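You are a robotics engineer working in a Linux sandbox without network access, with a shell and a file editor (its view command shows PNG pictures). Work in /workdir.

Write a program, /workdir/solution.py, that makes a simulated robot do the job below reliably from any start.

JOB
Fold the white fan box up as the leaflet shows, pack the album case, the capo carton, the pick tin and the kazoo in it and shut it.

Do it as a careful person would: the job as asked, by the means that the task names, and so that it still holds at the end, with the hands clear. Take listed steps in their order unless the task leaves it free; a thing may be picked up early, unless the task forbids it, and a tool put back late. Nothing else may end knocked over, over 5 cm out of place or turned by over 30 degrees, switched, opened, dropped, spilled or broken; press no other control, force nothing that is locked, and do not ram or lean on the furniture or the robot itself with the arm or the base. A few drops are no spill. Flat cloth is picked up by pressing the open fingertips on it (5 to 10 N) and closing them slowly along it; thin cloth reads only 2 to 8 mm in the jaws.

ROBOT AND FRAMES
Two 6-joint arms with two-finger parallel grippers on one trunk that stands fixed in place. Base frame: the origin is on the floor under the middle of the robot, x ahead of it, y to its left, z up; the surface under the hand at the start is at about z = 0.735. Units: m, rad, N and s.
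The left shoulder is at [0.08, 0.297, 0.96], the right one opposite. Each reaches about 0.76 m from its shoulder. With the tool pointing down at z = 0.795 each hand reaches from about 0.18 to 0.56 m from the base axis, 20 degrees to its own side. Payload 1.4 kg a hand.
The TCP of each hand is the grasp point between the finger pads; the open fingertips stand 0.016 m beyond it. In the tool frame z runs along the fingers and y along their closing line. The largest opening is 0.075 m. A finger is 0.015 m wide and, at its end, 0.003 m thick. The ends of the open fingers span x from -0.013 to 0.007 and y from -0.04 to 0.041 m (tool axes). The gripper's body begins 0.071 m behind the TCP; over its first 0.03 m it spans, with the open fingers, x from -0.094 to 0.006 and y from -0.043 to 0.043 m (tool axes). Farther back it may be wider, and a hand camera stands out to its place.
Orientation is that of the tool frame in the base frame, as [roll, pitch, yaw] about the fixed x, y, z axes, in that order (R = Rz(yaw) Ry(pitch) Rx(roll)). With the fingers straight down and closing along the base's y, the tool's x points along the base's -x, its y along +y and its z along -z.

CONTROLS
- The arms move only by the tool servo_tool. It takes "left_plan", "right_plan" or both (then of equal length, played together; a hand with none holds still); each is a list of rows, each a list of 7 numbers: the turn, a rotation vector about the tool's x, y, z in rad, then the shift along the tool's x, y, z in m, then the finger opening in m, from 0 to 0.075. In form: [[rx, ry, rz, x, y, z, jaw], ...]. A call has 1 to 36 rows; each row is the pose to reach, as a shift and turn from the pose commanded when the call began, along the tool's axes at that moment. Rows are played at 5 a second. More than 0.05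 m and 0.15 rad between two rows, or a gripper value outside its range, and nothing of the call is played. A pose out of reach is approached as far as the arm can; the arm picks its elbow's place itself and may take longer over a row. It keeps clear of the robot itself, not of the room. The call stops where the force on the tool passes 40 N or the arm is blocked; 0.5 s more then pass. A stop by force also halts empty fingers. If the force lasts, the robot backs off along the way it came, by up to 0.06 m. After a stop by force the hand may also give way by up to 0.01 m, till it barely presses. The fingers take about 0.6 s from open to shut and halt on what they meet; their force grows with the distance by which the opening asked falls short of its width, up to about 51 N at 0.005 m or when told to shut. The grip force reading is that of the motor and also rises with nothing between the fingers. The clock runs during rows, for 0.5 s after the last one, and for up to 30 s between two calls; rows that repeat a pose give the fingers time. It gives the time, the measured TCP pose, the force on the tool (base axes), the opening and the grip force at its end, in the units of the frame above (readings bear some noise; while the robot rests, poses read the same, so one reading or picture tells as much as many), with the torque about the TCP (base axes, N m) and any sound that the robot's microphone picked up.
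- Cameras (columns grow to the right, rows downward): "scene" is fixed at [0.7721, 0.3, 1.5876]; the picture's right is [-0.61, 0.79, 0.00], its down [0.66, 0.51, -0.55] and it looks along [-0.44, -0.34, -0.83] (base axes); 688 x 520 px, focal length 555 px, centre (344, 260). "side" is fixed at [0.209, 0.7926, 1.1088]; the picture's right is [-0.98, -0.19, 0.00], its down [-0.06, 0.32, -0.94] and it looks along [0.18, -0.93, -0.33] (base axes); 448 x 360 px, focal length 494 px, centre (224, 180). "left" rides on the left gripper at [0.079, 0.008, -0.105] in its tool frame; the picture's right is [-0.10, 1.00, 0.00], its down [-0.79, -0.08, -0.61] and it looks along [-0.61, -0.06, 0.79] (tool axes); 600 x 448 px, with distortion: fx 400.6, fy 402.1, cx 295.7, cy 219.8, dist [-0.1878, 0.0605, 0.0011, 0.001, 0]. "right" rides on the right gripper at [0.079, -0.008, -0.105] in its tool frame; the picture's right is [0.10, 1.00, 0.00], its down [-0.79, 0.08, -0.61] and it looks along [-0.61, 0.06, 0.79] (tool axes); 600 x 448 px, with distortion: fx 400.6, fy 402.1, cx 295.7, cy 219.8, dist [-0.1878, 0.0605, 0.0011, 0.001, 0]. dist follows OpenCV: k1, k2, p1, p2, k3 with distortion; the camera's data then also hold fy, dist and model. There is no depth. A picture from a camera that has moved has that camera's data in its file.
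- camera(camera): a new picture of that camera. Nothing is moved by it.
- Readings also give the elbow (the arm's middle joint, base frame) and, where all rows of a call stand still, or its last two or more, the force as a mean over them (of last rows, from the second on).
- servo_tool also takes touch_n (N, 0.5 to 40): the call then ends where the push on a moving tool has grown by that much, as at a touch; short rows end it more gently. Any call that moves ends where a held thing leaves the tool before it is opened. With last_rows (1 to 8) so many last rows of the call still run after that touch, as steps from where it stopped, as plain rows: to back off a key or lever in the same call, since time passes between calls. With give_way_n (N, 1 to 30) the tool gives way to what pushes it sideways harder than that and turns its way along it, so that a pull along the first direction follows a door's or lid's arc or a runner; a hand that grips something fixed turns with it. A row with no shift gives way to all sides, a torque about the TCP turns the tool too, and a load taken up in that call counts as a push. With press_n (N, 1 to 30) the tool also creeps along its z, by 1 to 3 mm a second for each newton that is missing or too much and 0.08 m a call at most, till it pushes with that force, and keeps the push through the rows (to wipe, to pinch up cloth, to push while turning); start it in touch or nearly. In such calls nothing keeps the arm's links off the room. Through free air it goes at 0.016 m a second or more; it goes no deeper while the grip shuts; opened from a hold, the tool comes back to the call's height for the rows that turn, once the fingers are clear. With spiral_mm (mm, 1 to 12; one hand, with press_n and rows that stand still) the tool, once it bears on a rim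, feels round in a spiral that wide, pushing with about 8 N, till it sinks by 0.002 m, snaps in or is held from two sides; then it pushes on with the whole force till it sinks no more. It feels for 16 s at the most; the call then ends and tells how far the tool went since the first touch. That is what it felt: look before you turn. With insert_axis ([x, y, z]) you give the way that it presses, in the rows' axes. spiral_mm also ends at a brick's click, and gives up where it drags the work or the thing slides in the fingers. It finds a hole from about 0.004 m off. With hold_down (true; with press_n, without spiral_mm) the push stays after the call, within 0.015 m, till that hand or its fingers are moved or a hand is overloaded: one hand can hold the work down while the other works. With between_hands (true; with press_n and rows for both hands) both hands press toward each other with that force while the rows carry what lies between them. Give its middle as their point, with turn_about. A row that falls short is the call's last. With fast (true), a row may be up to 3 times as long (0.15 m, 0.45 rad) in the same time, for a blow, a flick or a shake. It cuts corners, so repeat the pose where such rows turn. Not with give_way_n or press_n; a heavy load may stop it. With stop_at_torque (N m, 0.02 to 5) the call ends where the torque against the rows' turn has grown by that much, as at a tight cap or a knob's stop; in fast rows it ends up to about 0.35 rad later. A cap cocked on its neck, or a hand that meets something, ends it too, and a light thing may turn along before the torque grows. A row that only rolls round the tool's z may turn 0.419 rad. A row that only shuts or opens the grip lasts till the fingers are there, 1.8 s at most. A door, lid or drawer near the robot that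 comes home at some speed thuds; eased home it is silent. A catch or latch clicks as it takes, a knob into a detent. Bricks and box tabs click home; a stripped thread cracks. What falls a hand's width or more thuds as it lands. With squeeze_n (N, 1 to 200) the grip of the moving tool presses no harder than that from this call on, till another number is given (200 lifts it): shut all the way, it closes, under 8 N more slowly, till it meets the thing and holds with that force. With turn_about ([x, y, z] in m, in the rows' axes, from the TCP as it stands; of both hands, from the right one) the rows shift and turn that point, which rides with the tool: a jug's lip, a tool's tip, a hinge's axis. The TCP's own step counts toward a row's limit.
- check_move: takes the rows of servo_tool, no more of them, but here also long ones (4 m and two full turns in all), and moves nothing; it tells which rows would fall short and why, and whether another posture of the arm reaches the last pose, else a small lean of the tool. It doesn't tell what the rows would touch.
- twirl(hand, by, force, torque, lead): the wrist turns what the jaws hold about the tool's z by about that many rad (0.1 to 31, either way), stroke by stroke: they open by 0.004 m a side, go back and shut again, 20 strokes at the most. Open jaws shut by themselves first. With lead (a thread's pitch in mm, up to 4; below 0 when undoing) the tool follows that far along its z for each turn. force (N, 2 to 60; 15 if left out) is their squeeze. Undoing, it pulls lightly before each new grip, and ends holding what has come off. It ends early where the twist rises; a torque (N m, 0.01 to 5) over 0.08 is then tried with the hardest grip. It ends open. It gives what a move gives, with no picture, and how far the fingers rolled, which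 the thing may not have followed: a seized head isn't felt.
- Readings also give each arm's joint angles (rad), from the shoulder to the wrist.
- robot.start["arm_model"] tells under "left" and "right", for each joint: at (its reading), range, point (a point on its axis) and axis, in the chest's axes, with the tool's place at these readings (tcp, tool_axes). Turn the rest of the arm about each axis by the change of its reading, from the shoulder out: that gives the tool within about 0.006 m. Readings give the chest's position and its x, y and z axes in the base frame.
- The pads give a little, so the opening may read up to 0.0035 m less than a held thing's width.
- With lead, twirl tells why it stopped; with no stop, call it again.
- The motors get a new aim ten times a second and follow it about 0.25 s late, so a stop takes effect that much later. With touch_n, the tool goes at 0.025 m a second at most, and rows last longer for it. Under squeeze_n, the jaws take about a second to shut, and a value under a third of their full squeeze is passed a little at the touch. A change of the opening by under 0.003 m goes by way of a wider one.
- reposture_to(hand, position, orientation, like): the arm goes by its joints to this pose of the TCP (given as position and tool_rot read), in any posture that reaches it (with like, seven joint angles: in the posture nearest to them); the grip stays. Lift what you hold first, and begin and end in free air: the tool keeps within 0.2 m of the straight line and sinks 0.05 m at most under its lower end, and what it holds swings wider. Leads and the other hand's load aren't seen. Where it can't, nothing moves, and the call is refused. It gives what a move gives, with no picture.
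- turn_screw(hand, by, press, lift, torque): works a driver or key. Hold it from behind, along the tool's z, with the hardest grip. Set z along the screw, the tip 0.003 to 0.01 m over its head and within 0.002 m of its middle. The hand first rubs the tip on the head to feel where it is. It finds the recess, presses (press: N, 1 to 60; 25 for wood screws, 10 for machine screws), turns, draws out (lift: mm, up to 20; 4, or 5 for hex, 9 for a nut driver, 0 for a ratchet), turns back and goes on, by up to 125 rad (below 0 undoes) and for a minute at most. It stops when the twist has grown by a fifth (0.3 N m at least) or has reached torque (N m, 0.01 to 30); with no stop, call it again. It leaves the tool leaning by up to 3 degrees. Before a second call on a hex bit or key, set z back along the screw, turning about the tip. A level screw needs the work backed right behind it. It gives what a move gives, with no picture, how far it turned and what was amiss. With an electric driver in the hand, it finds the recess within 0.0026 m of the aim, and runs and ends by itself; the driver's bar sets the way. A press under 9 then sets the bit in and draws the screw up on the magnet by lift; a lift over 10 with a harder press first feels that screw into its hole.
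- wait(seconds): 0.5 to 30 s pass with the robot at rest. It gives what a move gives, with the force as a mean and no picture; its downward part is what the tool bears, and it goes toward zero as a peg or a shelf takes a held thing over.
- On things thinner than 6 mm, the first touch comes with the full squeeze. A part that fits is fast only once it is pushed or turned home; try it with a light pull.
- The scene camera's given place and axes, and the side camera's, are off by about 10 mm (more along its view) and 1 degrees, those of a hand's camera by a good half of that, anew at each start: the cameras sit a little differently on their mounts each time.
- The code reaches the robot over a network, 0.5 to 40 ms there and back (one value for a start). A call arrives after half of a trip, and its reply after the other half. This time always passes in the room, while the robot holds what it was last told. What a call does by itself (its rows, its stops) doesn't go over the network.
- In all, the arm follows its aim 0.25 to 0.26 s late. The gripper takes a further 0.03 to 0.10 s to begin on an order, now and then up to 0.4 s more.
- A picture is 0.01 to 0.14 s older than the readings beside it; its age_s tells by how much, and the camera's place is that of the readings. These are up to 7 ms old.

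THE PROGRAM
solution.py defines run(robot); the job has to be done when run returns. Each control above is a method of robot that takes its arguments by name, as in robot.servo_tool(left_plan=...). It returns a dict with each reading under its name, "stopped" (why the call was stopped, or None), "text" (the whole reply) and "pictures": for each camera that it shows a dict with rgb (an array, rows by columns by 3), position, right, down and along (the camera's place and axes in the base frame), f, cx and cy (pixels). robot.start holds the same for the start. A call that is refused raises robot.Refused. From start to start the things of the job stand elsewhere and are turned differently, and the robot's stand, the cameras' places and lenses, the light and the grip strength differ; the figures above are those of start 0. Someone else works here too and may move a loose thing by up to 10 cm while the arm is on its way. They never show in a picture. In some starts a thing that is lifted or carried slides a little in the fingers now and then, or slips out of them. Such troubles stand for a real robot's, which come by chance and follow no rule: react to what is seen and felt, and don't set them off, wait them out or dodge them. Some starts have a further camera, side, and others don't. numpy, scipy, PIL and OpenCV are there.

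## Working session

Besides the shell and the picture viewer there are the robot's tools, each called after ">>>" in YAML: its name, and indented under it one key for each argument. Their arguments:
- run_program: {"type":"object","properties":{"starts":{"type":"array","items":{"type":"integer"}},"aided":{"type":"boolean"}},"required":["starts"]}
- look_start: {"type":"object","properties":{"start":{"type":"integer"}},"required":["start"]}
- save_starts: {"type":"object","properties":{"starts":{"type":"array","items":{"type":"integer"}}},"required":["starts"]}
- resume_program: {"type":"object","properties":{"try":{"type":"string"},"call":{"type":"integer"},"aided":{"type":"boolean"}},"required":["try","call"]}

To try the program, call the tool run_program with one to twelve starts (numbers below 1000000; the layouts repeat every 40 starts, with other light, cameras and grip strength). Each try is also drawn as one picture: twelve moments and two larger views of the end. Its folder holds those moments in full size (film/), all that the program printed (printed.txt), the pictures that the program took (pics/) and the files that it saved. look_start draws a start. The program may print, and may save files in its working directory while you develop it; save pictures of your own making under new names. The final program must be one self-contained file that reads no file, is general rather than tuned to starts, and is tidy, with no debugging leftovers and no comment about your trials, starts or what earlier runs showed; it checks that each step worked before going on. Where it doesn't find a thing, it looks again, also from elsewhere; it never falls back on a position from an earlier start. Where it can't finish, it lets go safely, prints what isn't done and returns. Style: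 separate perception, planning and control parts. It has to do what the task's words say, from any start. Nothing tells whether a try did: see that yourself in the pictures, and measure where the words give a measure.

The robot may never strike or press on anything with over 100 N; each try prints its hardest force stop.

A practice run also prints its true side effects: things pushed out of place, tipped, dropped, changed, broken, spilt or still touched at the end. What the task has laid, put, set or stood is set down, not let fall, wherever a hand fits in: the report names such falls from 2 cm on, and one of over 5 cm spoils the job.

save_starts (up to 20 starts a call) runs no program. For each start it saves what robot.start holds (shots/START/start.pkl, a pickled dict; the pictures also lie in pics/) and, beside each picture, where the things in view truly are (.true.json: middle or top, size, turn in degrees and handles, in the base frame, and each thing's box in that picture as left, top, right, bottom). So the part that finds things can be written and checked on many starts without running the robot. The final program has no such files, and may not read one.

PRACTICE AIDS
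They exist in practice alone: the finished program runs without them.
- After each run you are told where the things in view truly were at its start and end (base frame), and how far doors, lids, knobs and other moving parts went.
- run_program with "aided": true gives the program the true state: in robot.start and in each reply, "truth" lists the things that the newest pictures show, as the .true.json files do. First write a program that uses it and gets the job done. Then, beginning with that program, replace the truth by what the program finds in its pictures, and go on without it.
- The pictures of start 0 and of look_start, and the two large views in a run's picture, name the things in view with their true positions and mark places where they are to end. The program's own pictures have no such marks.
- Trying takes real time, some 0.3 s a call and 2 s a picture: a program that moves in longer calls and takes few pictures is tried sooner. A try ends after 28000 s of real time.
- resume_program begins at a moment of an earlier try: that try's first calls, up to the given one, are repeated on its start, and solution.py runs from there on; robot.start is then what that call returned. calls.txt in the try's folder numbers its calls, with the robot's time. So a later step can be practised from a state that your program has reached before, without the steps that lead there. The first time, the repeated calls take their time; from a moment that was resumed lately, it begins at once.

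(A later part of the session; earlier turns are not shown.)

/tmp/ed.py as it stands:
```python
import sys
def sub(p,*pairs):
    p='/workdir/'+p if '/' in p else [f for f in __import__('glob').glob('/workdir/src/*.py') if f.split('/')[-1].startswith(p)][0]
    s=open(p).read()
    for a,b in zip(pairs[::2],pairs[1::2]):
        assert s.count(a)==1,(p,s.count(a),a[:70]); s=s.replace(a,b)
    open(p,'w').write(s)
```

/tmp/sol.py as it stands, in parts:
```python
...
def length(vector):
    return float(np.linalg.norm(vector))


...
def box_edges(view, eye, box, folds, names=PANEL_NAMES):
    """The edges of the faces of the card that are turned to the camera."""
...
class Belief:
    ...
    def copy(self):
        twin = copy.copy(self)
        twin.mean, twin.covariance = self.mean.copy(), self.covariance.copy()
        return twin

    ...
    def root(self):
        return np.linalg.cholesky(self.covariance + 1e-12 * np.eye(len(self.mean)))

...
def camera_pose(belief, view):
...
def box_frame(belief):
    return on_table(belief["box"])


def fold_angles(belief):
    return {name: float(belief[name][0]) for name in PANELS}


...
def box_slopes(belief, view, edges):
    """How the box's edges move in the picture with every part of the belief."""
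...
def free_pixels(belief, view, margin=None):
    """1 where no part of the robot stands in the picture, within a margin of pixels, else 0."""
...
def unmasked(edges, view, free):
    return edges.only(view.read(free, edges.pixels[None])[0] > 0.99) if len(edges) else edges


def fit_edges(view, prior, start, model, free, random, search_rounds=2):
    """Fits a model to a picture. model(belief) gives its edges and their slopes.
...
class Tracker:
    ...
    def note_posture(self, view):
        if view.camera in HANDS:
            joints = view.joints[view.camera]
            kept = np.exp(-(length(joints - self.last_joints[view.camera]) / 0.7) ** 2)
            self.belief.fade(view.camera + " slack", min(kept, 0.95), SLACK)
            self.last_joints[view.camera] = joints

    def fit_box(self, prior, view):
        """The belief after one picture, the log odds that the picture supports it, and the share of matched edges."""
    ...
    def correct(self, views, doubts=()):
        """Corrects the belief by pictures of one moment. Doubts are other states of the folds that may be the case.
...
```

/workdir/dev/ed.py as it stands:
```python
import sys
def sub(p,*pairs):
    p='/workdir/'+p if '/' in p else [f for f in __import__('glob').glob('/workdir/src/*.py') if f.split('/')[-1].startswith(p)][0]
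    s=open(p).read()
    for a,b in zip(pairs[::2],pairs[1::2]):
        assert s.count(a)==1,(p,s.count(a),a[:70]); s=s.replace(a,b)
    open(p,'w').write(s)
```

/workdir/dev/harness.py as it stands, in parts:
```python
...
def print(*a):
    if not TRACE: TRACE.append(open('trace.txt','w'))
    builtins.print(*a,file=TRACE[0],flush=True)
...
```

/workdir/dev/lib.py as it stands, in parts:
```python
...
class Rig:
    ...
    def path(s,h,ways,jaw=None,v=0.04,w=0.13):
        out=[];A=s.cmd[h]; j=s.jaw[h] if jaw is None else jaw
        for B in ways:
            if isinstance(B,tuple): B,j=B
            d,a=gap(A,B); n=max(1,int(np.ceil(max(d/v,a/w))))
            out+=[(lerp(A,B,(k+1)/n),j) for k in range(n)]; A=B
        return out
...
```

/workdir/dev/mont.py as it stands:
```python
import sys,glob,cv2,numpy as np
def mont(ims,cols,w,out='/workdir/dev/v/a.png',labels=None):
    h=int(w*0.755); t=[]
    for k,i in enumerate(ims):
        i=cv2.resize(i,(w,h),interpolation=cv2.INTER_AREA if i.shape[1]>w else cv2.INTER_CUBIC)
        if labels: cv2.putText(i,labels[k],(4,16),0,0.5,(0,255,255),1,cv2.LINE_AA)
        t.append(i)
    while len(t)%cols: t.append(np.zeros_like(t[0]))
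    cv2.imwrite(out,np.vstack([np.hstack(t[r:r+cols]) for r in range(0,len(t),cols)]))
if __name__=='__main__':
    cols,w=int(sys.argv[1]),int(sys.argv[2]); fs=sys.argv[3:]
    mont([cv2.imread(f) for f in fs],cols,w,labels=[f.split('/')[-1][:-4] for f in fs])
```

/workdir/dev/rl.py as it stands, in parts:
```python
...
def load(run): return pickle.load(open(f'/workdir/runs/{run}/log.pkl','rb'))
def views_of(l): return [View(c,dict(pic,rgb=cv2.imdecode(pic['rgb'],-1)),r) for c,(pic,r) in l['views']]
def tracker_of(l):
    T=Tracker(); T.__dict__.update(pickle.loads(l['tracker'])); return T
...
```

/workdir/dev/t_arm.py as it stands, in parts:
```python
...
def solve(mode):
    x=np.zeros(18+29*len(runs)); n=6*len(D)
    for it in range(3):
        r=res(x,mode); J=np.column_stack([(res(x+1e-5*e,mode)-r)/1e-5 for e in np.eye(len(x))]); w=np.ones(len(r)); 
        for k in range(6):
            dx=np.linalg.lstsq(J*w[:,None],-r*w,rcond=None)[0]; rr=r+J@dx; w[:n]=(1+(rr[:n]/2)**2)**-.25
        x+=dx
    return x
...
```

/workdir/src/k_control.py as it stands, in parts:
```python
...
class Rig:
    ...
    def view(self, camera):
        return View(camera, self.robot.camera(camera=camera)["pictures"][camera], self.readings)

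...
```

```bash
cd /workdir; cat > dev/t_multi.py <<'E'
import sys,time; sys.path[:0]=['/workdir/dev']
from rl import *
L=load(sys.argv[1])
for n in sys.argv[2:]:
  for widen in (1,1.6,2.2):
    l=[x for x in L['looks'] if x['n']==int(n)][0]; T=tracker_of(l); v=views_of(l)[0]; T.note_posture(v); prior=T.belief; free=free_pixels(prior,v)
    p=prior.parts[v.camera+' joints']; prior.covariance[p,p]*=widen**2
    def model(belief):
        edges = unmasked(box_edges(v, camera_pose(belief, v), box_frame(belief), fold_angles(belief)), v, free)
        return edges, box_slopes(belief, v, edges)
    out=[]; t=time.time()
    for k in range(14):
        s=prior.copy(); s.mean=prior.mean+(k>3)*prior.root()@T.random.standard_normal(len(prior.mean))*.8
        b,e,m=fit_edges(v,prior,s,model,free,T.random,3)
        sur=length(np.linalg.solve(prior.root(), b.mean - prior.mean)) ** 2 / 2
        out.append((2*e.weights@(m-.42*e.chances)-sur,e.weights@m/(e.weights@e.chances+2),sur,b))
    print(n,widen,' '.join('%.0f'%o[0] for o in out),'t%.1f'%(time.time()-t),end=' '); o=max(out,key=lambda o:o[0]); print('%.2f %.0f'%o[1:3],np.degrees(o[3]['left joints']))
E
python dev/t_multi.py 098_start12 16 18 20 43 45
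```

```text
16 1 -18 -18 -19 -18 -18 -18 18 -18 -18 -18 -19 -18 -18 -18 t1.4 0.90 18 [ 3.3 -5.   3.9 -6.3  4.4  6.9]
16 1.6 31 31 31 31 31 31 31 31 31 31 31 31 31 31 t1.9 0.94 9 [ 4.2 -5.8  4.5 -6.5  5.4  8.1]
16 2.2 35 35 35 35 35 35 35 35 35 35 35 35 35 35 t2.1 0.95 5 [ 4.5 -6.3  4.7 -6.5  5.7  8.6]
18 1 -20 -20 -25 -20 -20 -23 -19 -21 -21 -21 -20 -22 -23 -19 t1.5 0.20 3 [ 1.7 -2.4  1.3 -1.5  1.7  1.2]
18 1.6 36 36 36 36 36 36 36 36 36 36 36 36 36 36 t1.7 0.98 7 [  3.   -6.    8.1 -10.    4.6   6.6]
18 2.2 39 39 39 39 39 39 39 39 39 39 39 39 39 39 t2.1 0.98 4 [  3.   -6.5   8.9 -10.4   4.8   6.8]
20 1 22 -7 18 27 13 25 25 24 56 -2 20 56 26 56 t1.6 1.09 18 [ 3.5 -4.4  6.2 -9.4  5.2  7.1]
20 1.6 66 66 66 66 66 66 66 66 35 66 66 66 66 66 t2.0 1.09 7 [  3.7  -4.9   7.  -10.1   5.4   7.6]
20 2.2 70 70 70 70 70 70 70 70 70 70 68 70 70 70 t2.3 1.09 4 [  3.7  -5.1   7.4 -10.4   5.5   7.8]
43 1 -23 -22 -23 -24 -20 -20 -20 -20 -24 -23 -20 -2 -22 -20 t1.4 0.42 4 [-2.1 -1.5  1.2 -2.7 -2.5  1.2]
43 1.6 37 37 37 37 37 37 37 37 37 37 34 37 37 37 t1.6 0.99 7 [ 3.  -6.1  8.1 -9.9  4.7  6.7]
43 2.2 40 40 40 40 40 40 40 40 40 40 40 40 40 40 t1.8 0.99 4 [  3.   -6.5   8.8 -10.3   4.8   6.9]
45 1 23 56 24 25 24 11 56 27 56 5 25 -4 12 56 t1.6 1.09 18 [ 3.5 -4.5  6.4 -9.6  5.2  7.2]
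45 1.6 67 67 67 67 67 67 67 67 67 67 67 67 67 67 t1.9 1.09 8 [  3.6  -5.    7.2 -10.2   5.5   7.7]
45 2.2 71 71 71 71 71 71 71 71 71 70 71 71 71 71 t2.4 1.09 4 [  3.7  -5.2   7.5 -10.5   5.6   7.9]
```

```bash
cd /workdir; PYTHONPATH=dev:$PYTHONPATH python - <<'E'
from ed import sub
sub('g_tr','''    def fit_fingers(self, view):
''','''    def gauge(self, view):
        """Corrects the belief by a hand's picture, allowing for an arm that stands much farther off than most do."""
        self.fit_fingers(view)
        wide, joints = self.belief.copy(), self.belief.parts[view.camera + " joints"]
        wide.covariance[joints, joints] *= 4
        if self.fit_box(wide, view)[1] > self.fit_box(self.belief, view)[1] + 6:
            self.belief = wide
        return self.correct([view])

    def fit_fingers(self, view):
''')
sub('l_','''        view = self.rig.view(hand)
        self.tracker.fit_fingers(view)
        return self.tracker.correct([view])
''','''        return self.tracker.gauge(self.rig.view(hand))
''')
E
tail -22 runs/098_start14/trace.txt; python dev/lc.py 098_start14 186 222
```

```text
 [133] r+l box [ 409 -273   -2] e[-5.4  2.5 -0.3] nfe=83/84
front wall @133 t371
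   Scooper-l(f-1 l10) WallHolder-r(f-1 l25)
 [146] l+r box [ 401 -284   -6] e[-4.3  1.4 -0.6] FW=47/47 NS=72/76
wall top @146 t398
  carry to [ 420. -170.  -30.]
 [153] r box [ 422 -169  -31] e[-4.3  5.  -0.7] 
   Creaser-l(f-1 l26) WallHolder-r(f-1 l33)
 [168] l+r box [ 420 -168  -31] e[-2.8  6.6  0.2] FW=25/25 WT=52/57 NS=77/76
inner wall @168 t461
  carry to [ 370. -220.    0.]
 [179] l+r box [ 367 -221   -1] e[-4.1  3.5  0.2] WT=56/57
   Roller-l(f-1 l26) WallHolder-r(f-1 l33)
 [182] l box [ 365 -219   -1] e[-4.8  4.6 -0.1] NS=77/82
  [190] ['seat_tabs:208'] stopped in row 3 (left hand): the held thing left the tool; the commanded pose is now the measured one
 [199] l+r box [ 368 -221   -1] e[-4.3  3.  -0.4] FW=90/90 WT=76/70 IW=103/109 FS=88/88 ffe=88/90 NS=88/88 nfe=88/90
   TopPresser-l(f-1 l10)
   Seater-l(f-1 l34)
  [212] ['seat_tabs:208'] stopped in row 2 (left hand): the held thing left the tool; the commanded pose is now the measured one
   TopPresser-l(f-1 l10)
impatient
end @ 220
186 roll_inner_wall:192 t505  L tip[10. 61. 16.] aim[15. 63. 25.] F[-0.  5. 14.] w51.4 g0 R tip[-90. -37.  21.] aim[-90. -35.  21.] F[-4. -1.  9.] w2.6 g52 | [ 371. -224.   -1.] e [-6.  5. -0.] FS=88 ffe=92 FW=89 IW=57 
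187 roll_inner_wall:194 t508  L tip[12. 68.  7.] aim[15. 72. 16.] F[-1.  4. -0.] w23.7 g2 | [ 371. -224.   -1.] e [-6.  5. -0.] ffe=90 WT=86 IW=78 
188 roll_inner_wall:196 t510  L tip[12. 67.  7.] aim[16. 72. 16.] F[-1.  2. -1.] w23.7 g2 R tip[-90. -36.  22.] aim[-90. -35.  21.] F[-1. -0.  0.] w14.4 g0 | [ 371. -224.   -1.] e [-6.  5.  0.] NS=89 
189 seat_tabs:205 t512  L tip[13. 68.  7.] aim[15. 78. 11.] F[-1.  1.  4.] w16.3 g14 | [ 371. -228.   -1.] e [-6.  9.  0.] WT=74 IW=97 
190 seat_tabs:208 t513  L tip[15. 68.  8.] aim[15. 78. 11.] F[ 1. -1.  0.] w14.8 g0 | [ 372. -231.   -1.] e [-6. 12.  0.] WT=70 IW=108 stopped in row 3 (left hand): the held thing left the tool; the commanded pose is now the measured one
191 seat_tabs:208 t516  L tip[13. 73.  7.] aim[15. 78. 11.] F[ 2. -1.  3.] w15.2 g0 | [ 372. -228.   -1.] e [-6.  9.  0.]  
192 seat_tabs:208 t519  L tip[13. 74.  7.] aim[15. 78. 11.] F[ 1. -2.  3.] w13.7 g0 | [ 372. -227.   -1.] e [-6.  8.  0.]  
193 seat_tabs:208 t522  L tip[13. 75.  7.] aim[15. 78. 11.] F[ 1. -1.  3.] w12.6 g1 | [ 372. -225.   -1.] e [-6.  6.  0.]  
194 seat_tabs:208 t525  L tip[14. 75.  7.] aim[15. 78. 11.] F[ 2. -1.  4.] w12.2 g0 | [ 373. -224.   -1.] e [-8.  5.  0.]  
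195 seat_tabs:208 t528  L tip[14. 75.  7.] aim[15. 78. 11.] F[ 1. -1.  3.] w10.7 g1 | [ 373. -224.   -1.] e [-8.  5.  0.]  
196 roll_inner_wall:199 t530  L tip[14. 81. 93.] aim[15. 78. 93.] F[-1.  1. -2.] w30.0 g0 | [ 372. -224.   -1.] e [-6.  5.  0.]  
197 roll_inner_wall:200 t532  R tip[-95. -35.  94.] aim[-93. -35.  95.] F[-0.  1. -2.] w44.4 g0 | [ 372. -224.   -1.] e [-6.  5.  0.]  
200 lock_front:224 t535  L tip[10. 83. 92.] aim[11. 81. 90.] F[ 0. -0. -0.] w30.0 g0 R tip[-96. -35.  93.] aim[-95. -35.  94.] F[0. 1. 0.] w44.4 g0 | [ 372. -224.   -1.] e [-4.  3. -0.]  
201 lock_front:224 t538  R tip[ -95. -171.  249.] aim[ -94. -171.  249.] F[-1.  1. -1.] w44.4 g0 | [ 372. -224.   -1.] e [-4.  3. -0.]  
202 lock_front:224 t539  L tip[11. 83. 92.] aim[11. 81. 90.] F[ 1. -1.  0.] w30.0 g0 | [ 372. -224.   -1.] e [-4.  3. -0.]  
203 lock_front:224 t542  L tip[  5.  96. 109.] aim[  6.  95. 112.] F[ 3. -1. -1.] w10.7 g0 R tip[ -94. -171.  249.] aim[ -94. -171.  249.] F[-0.  0. -0.] w44.4 g0 | [ 372. -224.   -1.] e [-4.  3. -0.]  
205 lock_front:225 t548  L tip[  3.  95. 110.] aim[  6.  95. 112.] F[-2. -0. -1.] w10.7 g0 R tip[ -95. -171.  249.] aim[ -94. -171.  249.] F[-1.  1. -0.] w44.4 g0 | [ 372. -226.   -1.] e [-4.  5. -0.]  
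206 lock_front:216 t551  L tip[ 13.  69. 100.] aim[ 15.  70. 103.] F[ 0. -1.  0.] w50.0 g0 | [ 372. -226.   -1.] e [-4.  5. -0.]  
208 lock_front:218 t554  L tip[13. 71. 15.] aim[15. 70. 17.] F[ 1. -1.  1.] w50.0 g0 | [ 372. -226.   -1.] e [-4.  5. -0.]  
209 seat_tabs:205 t556  L tip[12. 77.  7.] aim[15. 78. 11.] F[ 0. -3.  2.] w15.2 g1 | [ 373. -225.   -1.] e [-5.  4. -0.]  
210 seat_tabs:208 t559  L tip[11. 79.  7.] aim[15. 78. 11.] F[-1. -0.  0.] w14.4 g0 | [ 372. -226.   -1.] e [-4.  5. -0.]  
211 seat_tabs:208 t561  | [ 373. -225.   -1.] e [-5.  4. -0.]  
212 seat_tabs:208 t563  L tip[11. 78.  8.] aim[15. 78. 11.] F[ 1. -2. -1.] w12.6 g3 R tip[ -94. -171.  249.] aim[ -94. -171.  249.] F[-0.  0. -0.] w44.4 g0 | [ 372. -225.   -2.] e [-4.  4.  1.] WT=72 IW=107 stopped in row 2 (left hand): the held thing left the tool; the commanded pose is now the measured one
213 seat_tabs:208 t565  L tip[12. 80.  7.] aim[15. 78. 11.] F[ 1. -2.  1.] w13.3 g0 | [ 372. -224.   -2.] e [-4.  3.  1.] WT=75 IW=104 
214 seat_tabs:208 t568  L tip[12. 80.  7.] aim[15. 78. 11.] F[ 0. -1.  1.] w12.2 g1 | [ 372. -224.   -2.] e [-4.  3.  1.]  
215 seat_tabs:208 t571  L tip[12. 80.  7.] aim[15. 78. 11.] F[-1. -1.  1.] w11.1 g0 | [ 373. -224.   -2.] e [-5.  3.  1.] WT=77 IW=102 
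216 lock_front:220 t573  L tip[17. 78. 92.] aim[15. 78. 93.] F[-1.  1. -1.] w30.0 g0 | [ 373. -225.   -2.] e [-5.  4.  1.]  
217 lock_front:224 t574  L tip[16. 78. 92.] aim[15. 78. 93.] F[ 1. -2.  1.] w30.0 g0 | [ 373. -225.   -2.] e [-5.  4.  1.]  
218 lock_front:224 t576  L tip[  6.  96. 112.] aim[  6.  95. 112.] F[ 2. -3. -0.] w11.1 g0 | [ 373. -225.   -2.] e [-5.  4.  1.]  
220 lock_front:225 t583  L tip[  4.  96. 111.] aim[  6.  95. 112.] F[-0. -1. -0.] w11.1 g0 R tip[ -95. -172.  250.] aim[ -95. -171.  249.] F[0. 0. 1.] w44.4 g0 | [ 373. -226.   -2.] e [-4.  5.  1.] WT=79 IW=100 
```

```bash
cd /workdir; for d in runs/09[678]_start*; do echo "== $d"; awk '/^inner wall/{f=1} /^back wall/{f=0} f' $d/trace.txt | grep -v carry | cut -c1-150 | grep -E 'heard|WT=|Seater|Presser|stopped' | sed -e 's/box \[[^]]*\] e\[[^]]*\]//' -e 's/the held.*//' ; done; ls runs/098_start14
```

```text
== runs/096_start10
== runs/097_start1
  [204] ['seat_tabs:205'] stopped in row 7 (left hand): 
  [206] ['seat_tabs:208'] stopped in row 4 (left hand): 
  [209] ['seat_tabs:208'] stopped in row 2 (left hand): 
  [211] ['seat_tabs:208'] heard: click, click
 [215] l+r  FW=90/90 WT=77/81 IW=102/98 FS=89/89 ffe=88/90 NS=89/89
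== runs/097_start13
  [180] ['roll_inner_wall:192'] stopped in row 2 (left hand): the force on the tool passed its limit at 40 N (the readings are from after the stop); t
  interrupted: stopped in row 2 (left hand): the force on the tool passed i
 [185] sc+l+r  FW=48/47 WT=55/63 IW=18/11 FS=79/92
  [197] ['roll_inner_wall:194'] stopped in row 12 (left hand): 
  [201] ['seat_tabs:208'] stopped in row 3 (left hand): 
  [205] ['seat_tabs:208'] stopped in row 3 (left hand): 
  [207] ['seat_tabs:208'] heard: click, click
 [211] l+r  FW=90/90 WT=74/80 IW=103/99 FS=87/89 ffe=88/90 NS=88/89 nfe=86/90
== runs/097_start19
  [180] ['roll_inner_wall:192'] stopped in row 19 (left hand): 
  [186] ['seat_tabs:208'] heard: click, click
  [186] ['seat_tabs:208'] stopped in row 3 (left hand): 
 [191] l+r  FW=91/90 WT=75/82 IW=103/97 FS=89/89 ffe=88/90 NS=88/89
== runs/097_start2
  [210] ['roll_inner_wall:192'] stopped in row 17 (left hand): the force on the tool passed its limit at 40 N (the readings are from after the stop); 
  interrupted: stopped in row 17 (left hand): the force on the tool passed 
 [215] sc+l+r  FW=49/50 WT=65/61 IW=17/22 FS=78/89
  [226] ['roll_inner_wall:192'] stopped in row 20 (left hand): 
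  [228] ['roll_inner_wall:194'] stopped in row 12 (left hand): 
  [232] ['seat_tabs:208'] stopped in row 3 (left hand): 
  [234] ['seat_tabs:208'] stopped in row 2 (left hand): 
  [237] ['seat_tabs:208'] stopped in row 4 (left hand): 
  [238] ['seat_tabs:208'] heard: click, click
 [242] l+r  FW=91/90 WT=75/80 IW=103/99 FS=86/89 ffe=88/90 NS=87/89
== runs/097_start3
  [184] ['roll_inner_wall:194'] stopped in row 12 (left hand): 
  [188] ['seat_tabs:208'] stopped in row 3 (left hand): 
  [192] ['seat_tabs:208'] stopped in row 4 (left hand): 
  [194] ['seat_tabs:208'] heard: click, click
 [198] l+r  FW=90/90 WT=78/80 IW=101/99 FS=88/89 ffe=88/90 NS=91/89
== runs/097_start5
  [185] ['roll_inner_wall:192'] stopped in row 21 (left hand): 
  [186] ['roll_inner_wall:192'] stopped in row 2 (left hand): 
  [190] ['seat_tabs:205'] heard: click, click
  [190] ['seat_tabs:205'] stopped in row 9 (left hand): 
 [195] l+r  FW=90/90 WT=75/81 IW=103/98 FS=86/89 ffe=88/90 NS=89/89 nfe=88/90
== runs/097_start6
  [200] ['roll_inner_wall:192'] stopped in row 19 (left hand): 
  [203] ['roll_inner_wall:194'] stopped in row 12 (left hand): 
  [209] ['seat_tabs:208'] heard: click, click
  [209] ['seat_tabs:208'] stopped in row 5 (left hand): 
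 [214] l+r  FW=92/90 WT=75/81 IW=104/98 FS=90/89 ffe=89/90 NS=88/89 nfe=88/90
== runs/097_start7
  [196] ['roll_inner_wall:194'] stopped in row 12 (left hand): 
  [198] ['roll_inner_wall:196'] stopped in row 2 (left hand): 
  [204] ['seat_tabs:208'] stopped in row 7 (left hand): 
  [206] ['seat_tabs:208'] heard: click, click
 [210] l+r  FW=91/90 WT=75/82 IW=103/98 FS=87/89 ffe=87/90 NS=90/89
== runs/098_start11
  [192] ['seat_tabs:208'] stopped in row 2 (left hand): 
  [193] ['seat_tabs:208'] heard: click, click
 [197] l+r  FW=91/90 WT=77/81 IW=102/98 FS=88/89 ffe=88/90 NS=88/89
== runs/098_start12
== runs/098_start14
 [179] l+r  WT=56/57
  [190] ['seat_tabs:208'] stopped in row 3 (left hand): 
 [199] l+r  FW=90/90 WT=76/70 IW=103/109 FS=88/88 ffe=88/90 NS=88/88 nfe=88/90
   TopPresser-l(f-1 l10)
   Seater-l(f-1 l34)
  [212] ['seat_tabs:208'] stopped in row 2 (left hand): 
   TopPresser-l(f-1 l10)
== runs/098_start2
  [195] ['roll_inner_wall:194'] stopped in row 12 (left hand): 
  [199] ['seat_tabs:208'] heard: click, click
  [199] ['seat_tabs:208'] stopped in row 3 (left hand): 
 [204] l+r  FW=91/90 WT=76/80 IW=103/99 FS=86/89 ffe=86/90 NS=88/89 nfe=88/90
== runs/098_start25
  [168] ['roll_inner_wall:192'] stopped in row 20 (left hand): 
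  [169] ['roll_inner_wall:192'] stopped in row 3 (left hand): the force on the tool passed its limit at 40 N (the readings are from after the stop); t
  interrupted: stopped in row 3 (left hand): the force on the tool passed i
 [174] sc+l+r  FW=48/48 WT=55/64 IW=22/11
 [183] l  WT=57/64 IW=19/11
  [187] ['roll_inner_wall:192'] stopped in row 21 (left hand): 
  [192] ['seat_tabs:208'] heard: click, click
  [192] ['seat_tabs:208'] stopped in row 3 (left hand): 
 [197] l+r  FW=90/90 WT=76/81 IW=101/98 FS=90/89 ffe=87/90 NS=88/89 nfe=88/90
== runs/098_start35
== runs/098_start36
  [169] ['roll_inner_wall:192'] stopped in row 2 (left hand): the force on the tool passed its limit at 40 N (the readings are from after the stop); t
  interrupted: stopped in row 2 (left hand): the force on the tool passed i
  [187] ['roll_inner_wall:192'] stopped in row 19 (left hand): 
  [188] ['roll_inner_wall:192'] stopped in row 2 (left hand): 
  [193] ['seat_tabs:208'] stopped in row 2 (left hand): 
  [194] ['seat_tabs:208'] heard: click, click
 [198] l+r  FW=90/90 WT=76/81 IW=103/98 FS=84/89 ffe=88/90 NS=90/89 nfe=88/90
== runs/098_start38
  [186] ['roll_inner_wall:192'] stopped in row 21 (left hand): 
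  [191] ['seat_tabs:208'] stopped in row 2 (left hand): 
  [192] ['seat_tabs:208'] heard: click, click
 [196] l+r  FW=91/90 WT=74/81 IW=101/98 FS=89/89 ffe=88/90 NS=88/89 nfe=88/90
== runs/098_start7
  [180] ['roll_inner_wall:192'] stopped in row 21 (left hand): 
  [182] ['roll_inner_wall:192'] stopped in row 20 (left hand): the force on the tool passed its limit at 40 N (the readings are from after the stop); 
  interrupted: stopped in row 20 (left hand): the force on the tool passed 
 [187] sc+l+r  FW=50/49 WT=55/64 IW=20/12
 [193] l+r  WT=58/64 IW=17/12
  [201] ['roll_inner_wall:194'] stopped in row 12 (left hand): 
  [205] ['seat_tabs:208'] stopped in row 2 (left hand): 
 [214] l+r  FW=92/90 WT=74/79 IW=104/100 FS=88/89 ffe=89/90 NS=88/89
   TopPresser-l(f-1 l18)
  [220] ['lock_front:225'] heard: click, click
== runs/098_start9
  [181] ['roll_inner_wall:192'] stopped in row 19 (left hand): 
  [187] ['seat_tabs:208'] stopped in row 2 (left hand): 
  [188] ['seat_tabs:208'] heard: click, click
 [192] l+r  FW=90/90 WT=77/81 IW=101/98 FS=88/89 ffe=88/90 NS=88/89 nfe=88/90
calls.txt
far_back_ear.pkl
far_front_ear.pkl
far_wall.pkl
film
film.png
front_wall.pkl
inner_wall.pkl
log.pkl
near_back_ear.pkl
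near_front_ear.pkl
near_wall.pkl
pics
printed.txt
solution.py
src
trace.txt
wall_top.pkl
```

```bash
cd /workdir; sed -n 1,140p src/i_styles.py; grep -n "^class \|^def " src/i_styles.py
```

```text
from d_goods import *
from h_ways import *
# ======================================================================================================================
# Planning: the parts that a hand can play. Their paths are in the box frame.
# ======================================================================================================================

WALLS_UP = {"far wall": 77, "near wall": 77}


class Part:
    """One hand's share in a step, done in one style. The lower its cost, the better the style."""
    hand = ""
    cost = 0.0
    works = ()       # the panels that it moves
    footing = ()     # points that need the table under them
    at_goods = False  # whether it may go among the goods on their board

    def hover(self):
        """Where the hand waits and looks before it begins."""
        raise NotImplementedError

    def preview(self):
        """The ways that stand for its whole path."""
        raise NotImplementedError


class Looker(Part):
    """Points the hand's camera at a spot, from a height of the fingertips."""

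    def __init__(self, hand, spot, axes, height, cost=0.0):
        self.hand, self.cost = hand, cost
        sight, camera = axes @ [-0.61, 0, 0.79], axes @ [79, 0, -121]
        self.tool = placed(axes, TIP_Z * Z, np.array([*spot, 0]) + sight * (height + camera[2]) / sight[2] - camera)

    def hover(self):
        return Way(self.tool, [], WIDEST)

    def preview(self):
        return [self.hover()]


class StancePart(Part):
    def __init__(self, stance, cost=0.0):
        self.stance, self.hand, self.cost = stance, stance.hand, cost
        self.way, self.tip, self.push = stance.way, stance.tip, stance.push


PANEL_REACH = {"far wall": 53.5, "near wall": 53.5, "far wing": 44.9, "near wing": 44.9, "flap": 44.2}


class Folder(StancePart):
    """Folds a panel with one hand: the inner finger presses beside the crease, the outer one works on the panel."""

    def __init__(self, name, stance, cost=0.0):
        super().__init__(stance, cost)
        self.name, self.works, self.reach = name, (name,), PANEL_REACH[name]
        self.opening = min(WIDEST, self.reach + 24)
        self.footing = [apply(stance.frame, (-12, 0, 0))]

    def moved(self, shift):
        """The same for a crease that was felt to lie farther out."""
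        return type(self)(self.name, replace(self.stance, frame=self.stance.frame @ pose(position=shift * X)))

    def inner(self, opening):
        return self.tip(-opening / 2)

    def outer(self, opening):
        return self.tip(opening / 2)

    def hover(self):
        return self.way(-11, 75, 0, self.inner(self.opening), jaw=self.opening, pushes=[])

    def take_raised_edge(self, angle, press, pull):
        wide, opening = self.inner(self.opening), self.reach * cos(angle) + 5
        return [self.way(-11, 12, -1, wide, stride=22), self.way(-11, 2, -1, wide, (0, -1), rows=2),
                self.way(-11, 2, -1, wide, (0, -press), rows=2),
                self.way(-5, 2, -1, self.inner(opening), (-pull, -press), jaw=20, rows=7)]


class Lifter(Folder):
    """Lifts a panel a little by the friction of its edge on the outer finger."""
    PRESS, PULL, SQUEEZE = 19, 7, 14
    GAP = 3.5      # between the outer finger and the edge of a flat panel, when it lands

    def land(self, x):
        """Sets the outer finger on the table, outside the panel."""
        outer = self.outer(self.opening)
        return [self.way(x, 12, -6, outer, (0, 0), stride=22), Way(rows=1), self.way(x, 0, -6, outer, (0, -2), rows=4)]

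    def standing(self, x, width, tilt, share, pull, **options):
        """With the outer finger at x and the inner one, on the card, bearing a share of the weight."""
        pushes = [self.push(-pull, -self.PRESS * (1 - share), self.outer(width)), self.push(0, -self.PRESS * share, self.inner(width))]
        return self.way(x, 0, tilt, self.outer(width), pushes=pushes, **options)

    def close_gap(self, x):
        """Closes the jaws while both fingers bear weight, so that the outer one meets the edge at the table's level."""
        return [self.standing(x, self.opening, -3, 0.35, 2)] + [
            self.standing(x - step, self.opening - 3.5 * step, -3, 0.4, 3, jaw=self.opening - 3.5 * step, rows=2) for step in (1, 2, 3)]

    def take_flat_edge(self, x, width):
        """Shifts the weight to the inner finger while the jaws squeeze."""
        return [self.standing(x, width, tilt, share, pull, jaw=20, rows=2)
                for tilt, share, pull in np.linspace((-2.5, 0.6, 4), (-0.5, 1, self.PULL), 3)]

    def swing(self, angle, inner_x, squeeze, loads, gains):
        """Tilts the hand about the inner fingertip, so that the outer pad carries the edge up by the gains.

        loads are the press and the pull on the box at the beginning and at the end.
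        """
        height, ways = self.reach * sin(angle), []
        for gain, (press, pull) in zip(gains, np.linspace(*loads, len(gains) + 1)[1:]):
            now = angle + gain
            edge = polar(self.reach, now) - [inner_x, 0]
            width = np.sqrt(edge @ edge - height ** 2)
            tilt = angle_of(*edge) - angle_of(width, height)
            normal = squeeze + (pull * cos(tilt) + press * sin(tilt)) / 2
            friction = (230 / self.reach * min(1, gain / 8) - normal * sin(now - tilt)) / cos(now - tilt)
            on_edge = polar(-normal, tilt) + polar(friction, tilt + 90)
            pushes = [self.push(*(-on_edge - [pull, press]), self.inner(width)),
                      self.push(*on_edge, self.outer(width) - height * Z)]
            ways.append(self.way(inner_x, 2, tilt - 1, self.inner(width), pushes=pushes, jaw=20, rows=1))
        return ways

    def first_swing(self, width):
        return self.swing(0, self.reach - width, self.SQUEEZE, ((self.PRESS, self.PULL), (18, 4)), range(4, 35, 3))

    @staticmethod
    def loads(angle):
        """Squeeze, press and pull for a panel that is up by this angle already."""
        return [np.interp(angle, (5, 20), values) for values in ((11, 8), (17, 12), (5, 1))]

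    def further_swing(self, angle):
        squeeze, press, pull = self.loads(angle)
        return self.swing(angle, -4, squeeze, ((press, pull), (12, 1)), range(4, 45, 4))

    def let_go(self):
        return [self.way(-10, 6, 22, self.inner(self.opening), jaw=self.opening, pushes=[], rows=4), self.hover()]

    def preview(self):
        return [self.hover(), self.close_gap(self.reach)[0], self.first_swing(self.reach + 13)[-1],
10:class Part:
27:class Looker(Part):
42:class StancePart(Part):
51:class Folder(StancePart):
80:class Lifter(Folder):
144:class Bender(Folder):
167:class Overfolder(Folder):
202:def lowest_tip(axes):
209:class Presser(Part):
236:class Sweeper(Part):
298:class Pincher(StancePart):
324:class WallHolder(Pincher):
344:class FrontWorker(StancePart):
359:class Scooper(FrontWorker):
381:class Creaser(FrontWorker):
415:class Seater(FrontWorker):
440:class Roller(Seater):
478:class TopPresser(StancePart):
502:class Tilter(StancePart):
533:class Leveller(StancePart):
551:class LidPusher(StancePart):
587:class Tucker(TopPresser):
605:class Handler(StancePart):
```

```bash
cd /workdir; sed -n 296,604p src/i_styles.py
```

```text
class Pincher(StancePart):
    """Pinches a standing wall or wing, to hold the box or to slide it."""

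    def __init__(self, name, angle, stance, cost=0.0):
        super().__init__(stance, cost)
        self.name, self.angle, self.works = name, angle, (name,)

    def for_folds(self, folds):
        return type(self)(self.name, folds[self.name], self.stance)

    def at(self, radius, angle, force=None, **options):
        return self.way(*(polar(radius, angle) + [0, CARD / 2]), angle - 90, self.tip(), force, **options)

    def hover(self):
        return self.at(90, self.angle, jaw=45, pushes=[])

    def take(self):
        return [self.at(17, self.angle, stride=22), self.at(17, self.angle + 2, jaw=0, rows=6)]

    def let_go(self):
        return [Way(pushes=[], rows=2), self.at(17, self.angle, jaw=38, rows=3), self.hover()]

    def preview(self):
        return [self.hover(), self.take()[-1]]


class WallHolder(Pincher):
    """Holds the near wall while the other hand works on the front."""

    @staticmethod
    def roll(tool):
        """Rolls the box about its far side, which lifts the front edge off the table."""
        return [Way(hinged(SIDE_CREASE * X, Y, 16) @ tool)]

    def press(self, tool, turn_by, rows):
        """Presses the wall down on the table and turns it inward."""
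        return [Way(hinged(PANELS[self.name].pivot, Y, turn_by) @ tool, [(-10 * Z, self.tip())], rows=rows)]

    def preview(self):
        tool = self.take()[-1].tool
        return [self.hover(), replace(self.roll(tool)[0], jaw=3), *self.press(tool, 12, 1)]


FRONT_REACH = 110.5


class FrontWorker(StancePart):
    """Pushes the front wall, with the inner wall that hangs on it, round its crease."""
    TILT = -35

    def behind_edge(self, v, z, force=None, **options):
        return self.way(v, z, self.TILT, self.tip(-8) - 18 * Z, force, **options)

    def at_angle(self, angle, rows=2):
        force = polar(-np.interp(angle, (20, 55), (4, 0)), angle) + polar(2.1, angle + 90)
        return self.behind_edge(*(polar(FRONT_REACH, angle) + [END_CREASE, 0]), force, rows=rows)

    def inner_finger(self, v, z, tilt, opening, force, rows):
        return self.way(v, z, tilt, self.tip(-opening / 2), force, jaw=opening, rows=rows, gliding=True)


class Scooper(FrontWorker):
    """Gets under the lifted front edge and raises the front wall."""
    works = ("front wall",)

    def hover(self):
        return self.behind_edge(212, 95, jaw=SHUT, pushes=[])

    def reach_under(self):
        return [self.behind_edge(212, 25, stride=20), self.behind_edge(190, 25, (-2, 0), stride=12)]

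    def raise_wall(self):
        return [self.at_angle(angle) for angle in (25, 33, 42, 52, 62)] + [
            self.inner_finger(106, 85, -32, SHUT, (-2.3, 0.6), 3), self.inner_finger(84, 84, -32, SHUT, (-3, 0), 4)]

    def let_go(self):
        return [self.inner_finger(106, 85, -32, SHUT, (-1, 0), 3), self.behind_edge(160, 90, (0, 0), rows=4),
                self.behind_edge(190, 100)]

    def preview(self):
        return [self.hover(), self.reach_under()[0], self.at_angle(42), self.raise_wall()[-1]]


class Creaser(FrontWorker):
    """Bends the crease of the wall top well over, with the jaws as a fork. Only then will the tabs drop into their slots."""
    works = ("front wall",)
    FORK, HINGE = 26, 134.5

    def astride(self, angle, radius, **options):
        return self.way(*(polar(radius, angle) + [END_CREASE, 1.5]), angle - 90, self.tip(), **options)

    def hover(self, angle=45):
        return self.astride(angle, FRONT_REACH + 30, jaw=45, pushes=[])

    def press_flat(self, angle):
        ways = [self.hover(angle), Way(rows=2), self.astride(angle, 44, stride=18), Way(jaw=self.FORK, rows=3)]
        for share in (0.75, 0.5, 0.25, 0):
            point = polar(44, share * angle) + polar(1.5, share * angle + 90) + [END_CREASE, 1]
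            ways.append(self.inner_finger(*point, share * (angle - 90), self.FORK, (0, 9 * share - 9), 4))
        return ways + [self.inner_finger(self.HINGE - 4, 2, 12, 16, (0, -9), 4)]

    def pinched(self, tilt, **options):
        return self.way(*(polar(6, 90 + tilt) + [self.HINGE, 1.2]), tilt, self.tip(), **options)

    def pinch(self):
        return [self.way(self.HINGE - 1, 3, 15, self.tip(), (0, -7), jaw=0, rows=8)]

    def bend(self):
        return [self.pinched(24, pushes=[self.push(4, 0, self.tip()), self.push(-4, -6, self.tip() - 40 * Z)], rows=4)]

    def let_go(self):
        return [self.pinched(-15, force=(0, -3)), Way(jaw=45, rows=3), self.way(self.HINGE + 12, 110, -15, self.tip(), pushes=[])]

    def preview(self):
        return [self.hover(), *self.press_flat(45)[2::3], replace(self.bend()[0], jaw=3), self.let_go()[-1]]


class Seater(FrontWorker):
    """Pinches the inner wall, which hangs in the box, to the front wall."""
    works = ("front wall",)
    MIDDLE = END_CREASE - 3.5

    def hover(self):
        return self.way(self.MIDDLE - 8, 100, 0, self.tip(), jaw=50, pushes=[])

    def straddle(self):
        return [self.way(self.MIDDLE - 8, 14, 0, self.tip(), stride=18), Way(rows=2)]

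    def close_in(self):
        return [self.way(self.MIDDLE, 8, 0, self.tip(), (0, -3), jaw=15, rows=6, gliding=True), Way(rows=3)]

    @staticmethod
    def nudge(opening):
        return [Way(jaw=opening, rows=7), Way(jaw=opening + 3.2, rows=4)]

    def let_go(self):
        return [Way(jaw=30, pushes=[], rows=3), self.way(self.MIDDLE, 90, 0, self.tip())]

    def preview(self):
        return [self.hover(), self.close_in()[0]]


class Roller(Seater):
    """Rolls the inner wall over the ears and down into the box."""

    def on_inner_wall(self, front, top, inner, gap=0.0, rows=3):
        heading, push = front + top + inner, 0 if gap else np.interp(front, (10, 90), (1, 4))
        point = polar(53, front) + polar(7, front + top) + polar(12, heading) + polar(1.5 + gap, heading - 90)
        return self.inner_finger(*(point + [END_CREASE + 3, 1.5]), -40, np.interp(front, (15, 60), (20, 50)),
                                 polar(push, heading + 55), rows)

    def hover(self):
        return raised(self.on_inner_wall(15, 60, 3, 30), 70, jaw=20, pushes=[])

    def get_behind(self, front, top, inner):
        return [self.on_inner_wall(front, top, inner, 22, 5), Way(rows=2)]

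    def raise_wall(self, start, end, inner):
        return [self.on_inner_wall(front, 64, inner + 3) for front in np.linspace(start, end, 5)[1:]]

    def outer_finger(self, z, tilt, opening, force, rows=4):
        """With the outer finger against the front wall, the opening tells where the inner one presses."""
        return self.way(END_CREASE + 2.5, z, tilt, self.tip(opening / 2), force, jaw=opening, rows=rows, gliding=True)

    def ease(self):
        return [self.outer_finger(34, -40, 57, (-5, -3), 6), Way(rows=3)]

    def press_in(self, force):
        """The hand stays tilted, so that the table stops it before the inner finger slides off the wall's edge."""
        return [self.outer_finger(26, -33, 54, (-5, 1 - force)), self.outer_finger(9, -31, 52, (-3.5, -force), 5), Way(rows=3)]

    def descend(self):
        return [self.outer_finger(7, -26, 41, (-3, -7)), self.outer_finger(10, -15, 32, (-3, -4)),
                self.outer_finger(12, -5, 24, (-2, -2))]

    def preview(self):
        return [self.hover(), self.get_behind(12, 60, 3)[0], *self.raise_wall(12, 90, 3)[1::2], self.press_in(10)[1],
                self.descend()[-1], self.let_go()[-1]]


class TopPresser(StancePart):
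    """Presses on the top of the front wall. The slanted fingertips take its outer edge between them."""
    works = ("front wall",)
    OPENING = 11

    def on_edge(self, v, z, force=None, **options):
        return self.way(v, z, -45, self.tip(-self.OPENING / 2), force, **options)

    def hover(self):
        return self.on_edge(90, 115, (0, 0), jaw=self.OPENING)

    def press(self, force, pull=1.0):
        return [self.on_edge(75.5, 55, (-pull, -force), rows=int(force / 2.5)), Way(rows=2)]

    def take(self, force):
        return [self.on_edge(76, 70, stride=15), Way(rows=2), self.on_edge(76, 55, (0, -2), rows=3)] + self.press(force)

    def let_go(self):
        return [self.on_edge(76, 55, (0, 0), rows=5), self.hover()]

    def preview(self):
        return [self.hover(), self.press(20)[0]]


class Tilter(StancePart):
    """Pushes the tray up about the back crease, which folds the back wall while the lid stays on the table."""
    works = ("base",)
    TILT = -45

    def __init__(self, stance, cost, start):
        super().__init__(stance, cost)
        self.start = start      # the tray's angle when the lid lies on the table

    def at(self, angle, gap=0.0, push=6.0, **options):
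        lever = polar(164.5 + gap, angle) + polar(30, angle + 90)
        heading = angle_of(*lever)
        force = polar(-push, heading) + polar(1.45 * min(1, angle / 10) * (push > 0), heading + 90)
        return self.way(*(lever + [-END_CREASE, 1.5]), self.TILT, self.tip(-4), force, **options)

    def hover(self):
        return raised(self.at(self.start, 22 + self.start / 2, 0), 65 - self.start, jaw=SHUT, pushes=[])

    def touch(self, angle):
        return [self.at(angle, 22, 0, stride=20), Way(rows=6), self.at(angle, 3, 0, rows=2), self.at(angle, rows=4)]

    def tilt(self, angle):
        return [self.at(step, rows=2) for step in (5, 10, 16, 23, 30, 38, 46, 54, 62, 70, 78, 86) if step > angle + 3]

    def let_go(self):
        return [self.at(angle, push=3, rows=2) for angle in (78, 70, 62, 54, 47)] + [self.at(47, 5, 0, rows=2), self.at(47, 45, 0)]

    def preview(self):
        return [self.hover(), self.at(self.start, 22, 0), self.at(40), self.at(86), self.let_go()[-1]]


class Leveller(StancePart):
    """Pushes the tilted tray down by the top of its front wall."""
    works = ("base",)

    def at(self, angle, height, **options):
        return self.way(*(polar(160, angle) + polar(height, angle + 90) + [-END_CREASE, 1.5]), -25, self.tip(), **options)

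    def hover(self, angle=34):
        return self.at(angle, 90, jaw=SHUT, pushes=[])

    def push_down(self, angle):
        return [self.hover(angle), Way(rows=2), self.at(angle, 55, stride=10),
                *(self.at(a, 55, rows=2) for a in np.linspace(angle, 0, 8)[1:]), self.at(0, 115)]

    def preview(self):
        return [self.hover(), self.at(20, 55), self.at(0, 55)]


class LidPusher(StancePart):
    """Pushes the lid from behind, up and over the tray."""
    works = ("back wall",)
    RADIUS = 70

    def behind(self, wall, gap=0.0, **options):
        """Behind the lid's outer edge, for a back wall at this angle."""
        return self.way(-END_CREASE - 206 * cos(wall) + 14 - gap, 206 * sin(wall) - 25, 45, self.tip(4), **options)

    def on_lid(self, lid, radius, wall=90, tilt=45, force=None, **options):
        along, onward = polar(1, 180 - wall - lid), polar(1, 90 - wall - lid)
        point = polar(53.7, 180 - wall) + [-END_CREASE, 1.5] + radius * along - 1.5 * onward
        if np.ndim(force) == 0:
            force = (force or 220 / radius) * (onward - min(0.6, cos(lid) / sin(max(lid, 1))) * along)
        return self.way(*point, tilt, self.tip(4), force, **options)

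    def hover(self, wall=34):
        return raised(self.behind(wall, 45), 50, jaw=SHUT, pushes=[])

    def raise_lid(self, wall):
        return ([self.behind(angle, stride=15) for angle in np.arange(wall, 62, 7)]
                + [self.on_lid(0, 120, angle, force=1, stride=15) for angle in (70, 80, 90)]
                + [self.on_lid(*stage, stride=12) for stage in ((5, 112), (12, 102), (20, 92), (27, 84), (35, 76))]
                + [self.lower(45)])

    def lower(self, lid, force=None):
        return self.on_lid(lid, self.RADIUS, tilt=40, force=force, rows=4)

    def press_shut(self):
        return [self.on_lid(90, self.RADIUS, tilt=35, force=14, rows=8)]

    def preview(self):
        return [self.hover(), self.behind(34, 35), self.on_lid(0, 120), self.lower(45), self.lower(55, (5, -5)),
                self.lower(79, (5.5, -12)), self.press_shut()[0]]


class Tucker(TopPresser):
    """Holds the tray down while the lid comes up, then tucks the flap in behind the front wall."""
    works = ("front wall", "back wall")

    def before_flap(self, v, z, force=None, **options):
        return self.way(v, z, -16, self.tip(-4), force, **options)

    def stand_back(self):
        return [self.on_edge(76, 55, (0, 0), rows=3), self.on_edge(92, 72), self.before_flap(108, 88, jaw=SHUT)]

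    def withdraw(self):
        return [self.before_flap(80, 68, (0, 0), rows=4), self.before_flap(125, 90), self.before_flap(190, 130)]

    def preview(self):
        return [self.hover(), *self.press(12, 3)[:1] * 3, self.before_flap(67, 88, (-6, -1), jaw=SHUT),
                self.before_flap(66, 66, (-6, 0)), self.withdraw()[-1]]
```

```bash
cd /workdir; tail -14 runs/098_start35/trace.txt | cut -c1-200; python dev/lc.py 098_start35 150 176 | cut -c1-260
```

```text
near front ear @126 t334
   Sweeper-r(y90 0 0) Presser-l(y-36 5 -35)
  [132] ['fold_ear:117'] right hand out of reach, approached as far as the arm can: row 10 (row 10: the arm would meet the other arm; short by 0.005 m and 0.0 rad)
  interrupted: a pose was out of reach
  [133] ['insist:30'] left hand out of reach, approached as far as the arm can: row 1 (row 1: the arm would meet the other arm; short by 0.008 m and 0.017 rad)
 [138] sc+l+r box [ 395 -170   -1] e[2.3 5.1 1.2] nfe=15/15
   Sweeper-r(y90 0 12) Presser-l(y-2 5 -35)
 [150] r+l box [ 393 -170   -1] e[0.2 4.6 1.2] nfe=82/81
front wall @150 t377
   Scooper-l(f-1 l18) WallHolder-r(f-1 l33)
 [163] l+r box [ 379 -180   -3] e[-0.1  5.4  1.1] FW=19/-0 WT=2/35
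   Scooper-l(f-1 l18) WallHolder-r(f-1 l25)
impatient
end @ 176
151 raise_front_wall:136 t382  L tip[ 44. 179.  96.] aim[ 44. 178.  97.] F[ 0.  1. -0.] w1.3 g0 R tip[-113.  -35.   91.] aim[-112.  -35.   92.] F[ 1. -0.  0.] w45.4 g0 | [ 393. -175.   -2.] e [0. 5. 1.]  
152 raise_front_wall:136 t384  L tip[ 20. 210.  77.] aim[ 21. 210.  78.] F[ 1. -0. -1.] w1.3 g0 | [ 393. -175.   -2.] e [0. 5. 1.]  
155 hold_near_wall:131 t386  L tip[ 18. 209.  77.] aim[ 20. 209.  78.] F[ 2. -0. -1.] w1.3 g0 R tip[-95. -34.  21.] aim[-96. -35.  21.] F[-2.  1. -0.] w2.0 g60 | [ 391. -174.   -2.] e [3. 4. 1.] NS=77 
156 raise_front_wall:141 t388  R tip[-82. -36.  71.] aim[-83. -35.  72.] F[-2.  1.  0.] w2.0 g60 | [ 397. -174.   -2.] e [-3.  4.  1.] NS=80 BW=-13 T=13 
157 raise_front_wall:142 t390  L tip[ 23. 185.  11.] aim[ 21. 188.   8.] F[-1.  2.  0.] w1.1 g0 R tip[-83. -37.  71.] aim[-83. -35.  72.] F[-1. -1.  1.] w2.0 g60 | [ 397. -176.   -2.] e [-3.  6.  1.]  
158 raise_front_wall:143 t392  L tip[ 19. 175.  22.] aim[ 21. 184.  17.] F[ 0.  3. -2.] w1.1 g0 R tip[-108.  -44.   13.] aim[-95. -35.  21.] F[-1. -6.  8.] w2.2 g60 | [ 378. -188.   -6.] e [16. 18.  5.] NS=92 FW=2 WT=4 IW=4 BW=-9 T=9 
159 raise_front_wall:145 t399  L tip[16. 71. 94.] aim[16. 86. 85.] F[-1.  0.  0.] w1.3 g0 R tip[-95. -34.  13.] aim[-82. -25.  21.] F[-1. -2.  9.] w2.2 g60 | [ 378. -187.   -6.] e [4. 3. 2.] FW=-0 WT=35 IW=1 
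160 raise_front_wall:147 t401  L tip[ 22. 189.  81.] aim[ 21. 188.  83.] F[ 1. -2. -2.] w1.3 g0 R tip[-95. -35.  13.] aim[-82. -26.  21.] F[-0. -3.  9.] w2.2 g60 | [ 378. -187.   -6.] e [4. 4. 2.]  
161 raise_front_wall:148 t404  R tip[-116.  -36.   91.] aim[-116.  -35.   91.] F[ 0.  0. -1.] w45.2 g0 | [ 379. -185.   -4.] e [3. 2. 0.] NS=77 BW=0 T=0 
164 raise_front_wall:136 t406  L tip[ 28. 186.  81.] aim[ 28. 185.  83.] F[ 2. -2. -1.] w1.3 g0 R tip[-113.  -35.   91.] aim[-112.  -35.   91.] F[-1. -1. -0.] w45.2 g0 | [ 379. -185.   -4.] e [-0.  5.  1.]  
165 raise_front_wall:136 t408  L tip[ 20. 211.  75.] aim[ 21. 210.  78.] F[2. 0. 0.] w1.3 g0 R tip[-113.  -35.   92.] aim[-112.  -35.   91.] F[-0. -1. -0.] w45.2 g0 | [ 379. -185.   -4.] e [-0.  5.  1.]  
168 hold_near_wall:131 t410  R tip[-95. -35.  20.] aim[-95. -35.  20.] F[-2. -0.  0.] w2.0 g60 | [ 375. -184.   -4.] e [4. 4. 1.] NS=82 
169 raise_front_wall:141 t412  R tip[-83. -37.  70.] aim[-82. -35.  71.] F[-2.  1. -1.] w2.0 g59 | [ 381. -183.   -4.] e [-2.  3.  1.] BW=-13 T=13 
170 raise_front_wall:142 t414  L tip[ 19. 181.  12.] aim[ 21. 188.   8.] F[-1.  1.  1.] w1.3 g0 R tip[-82. -36.  70.] aim[-82. -35.  71.] F[-1.  0. -0.] w2.0 g60 | [ 381. -183.   -4.] e [-2.  3.  1.]  
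171 raise_front_wall:143 t416  L tip[ 24. 168.  30.] aim[ 21. 184.  17.] F[ 1.  0. -1.] w1.3 g0 R tip[-109.  -42.   14.] aim[-94. -35.  21.] F[-0. -4. 10.] w2.2 g60 | [ 360. -190.   -5.] e [19. 11.  2.] NS=92 BW=-7 T=7 
172 raise_front_wall:145 t423  L tip[15. 70. 96.] aim[16. 86. 85.] F[-1.  1.  1.] w1.3 g0 R tip[-95. -35.  14.] aim[-80. -29.  21.] F[-2. -2.  7.] w2.2 g60 | [ 360. -189.   -5.] e [5. 4. 1.]  
173 raise_front_wall:147 t425  L tip[ 20. 188.  82.] aim[ 21. 188.  83.] F[ 0. -0.  0.] w1.3 g0 | [ 360. -189.   -5.] e [5. 4. 1.]  
174 raise_front_wall:148 t428  R tip[-112.  -35.   91.] aim[-112.  -35.   92.] F[-0. -0. -1.] w45.2 g0 | [ 362. -189.   -5.] e [3. 4. 1.] NS=77 BW=-0 T=0 
```

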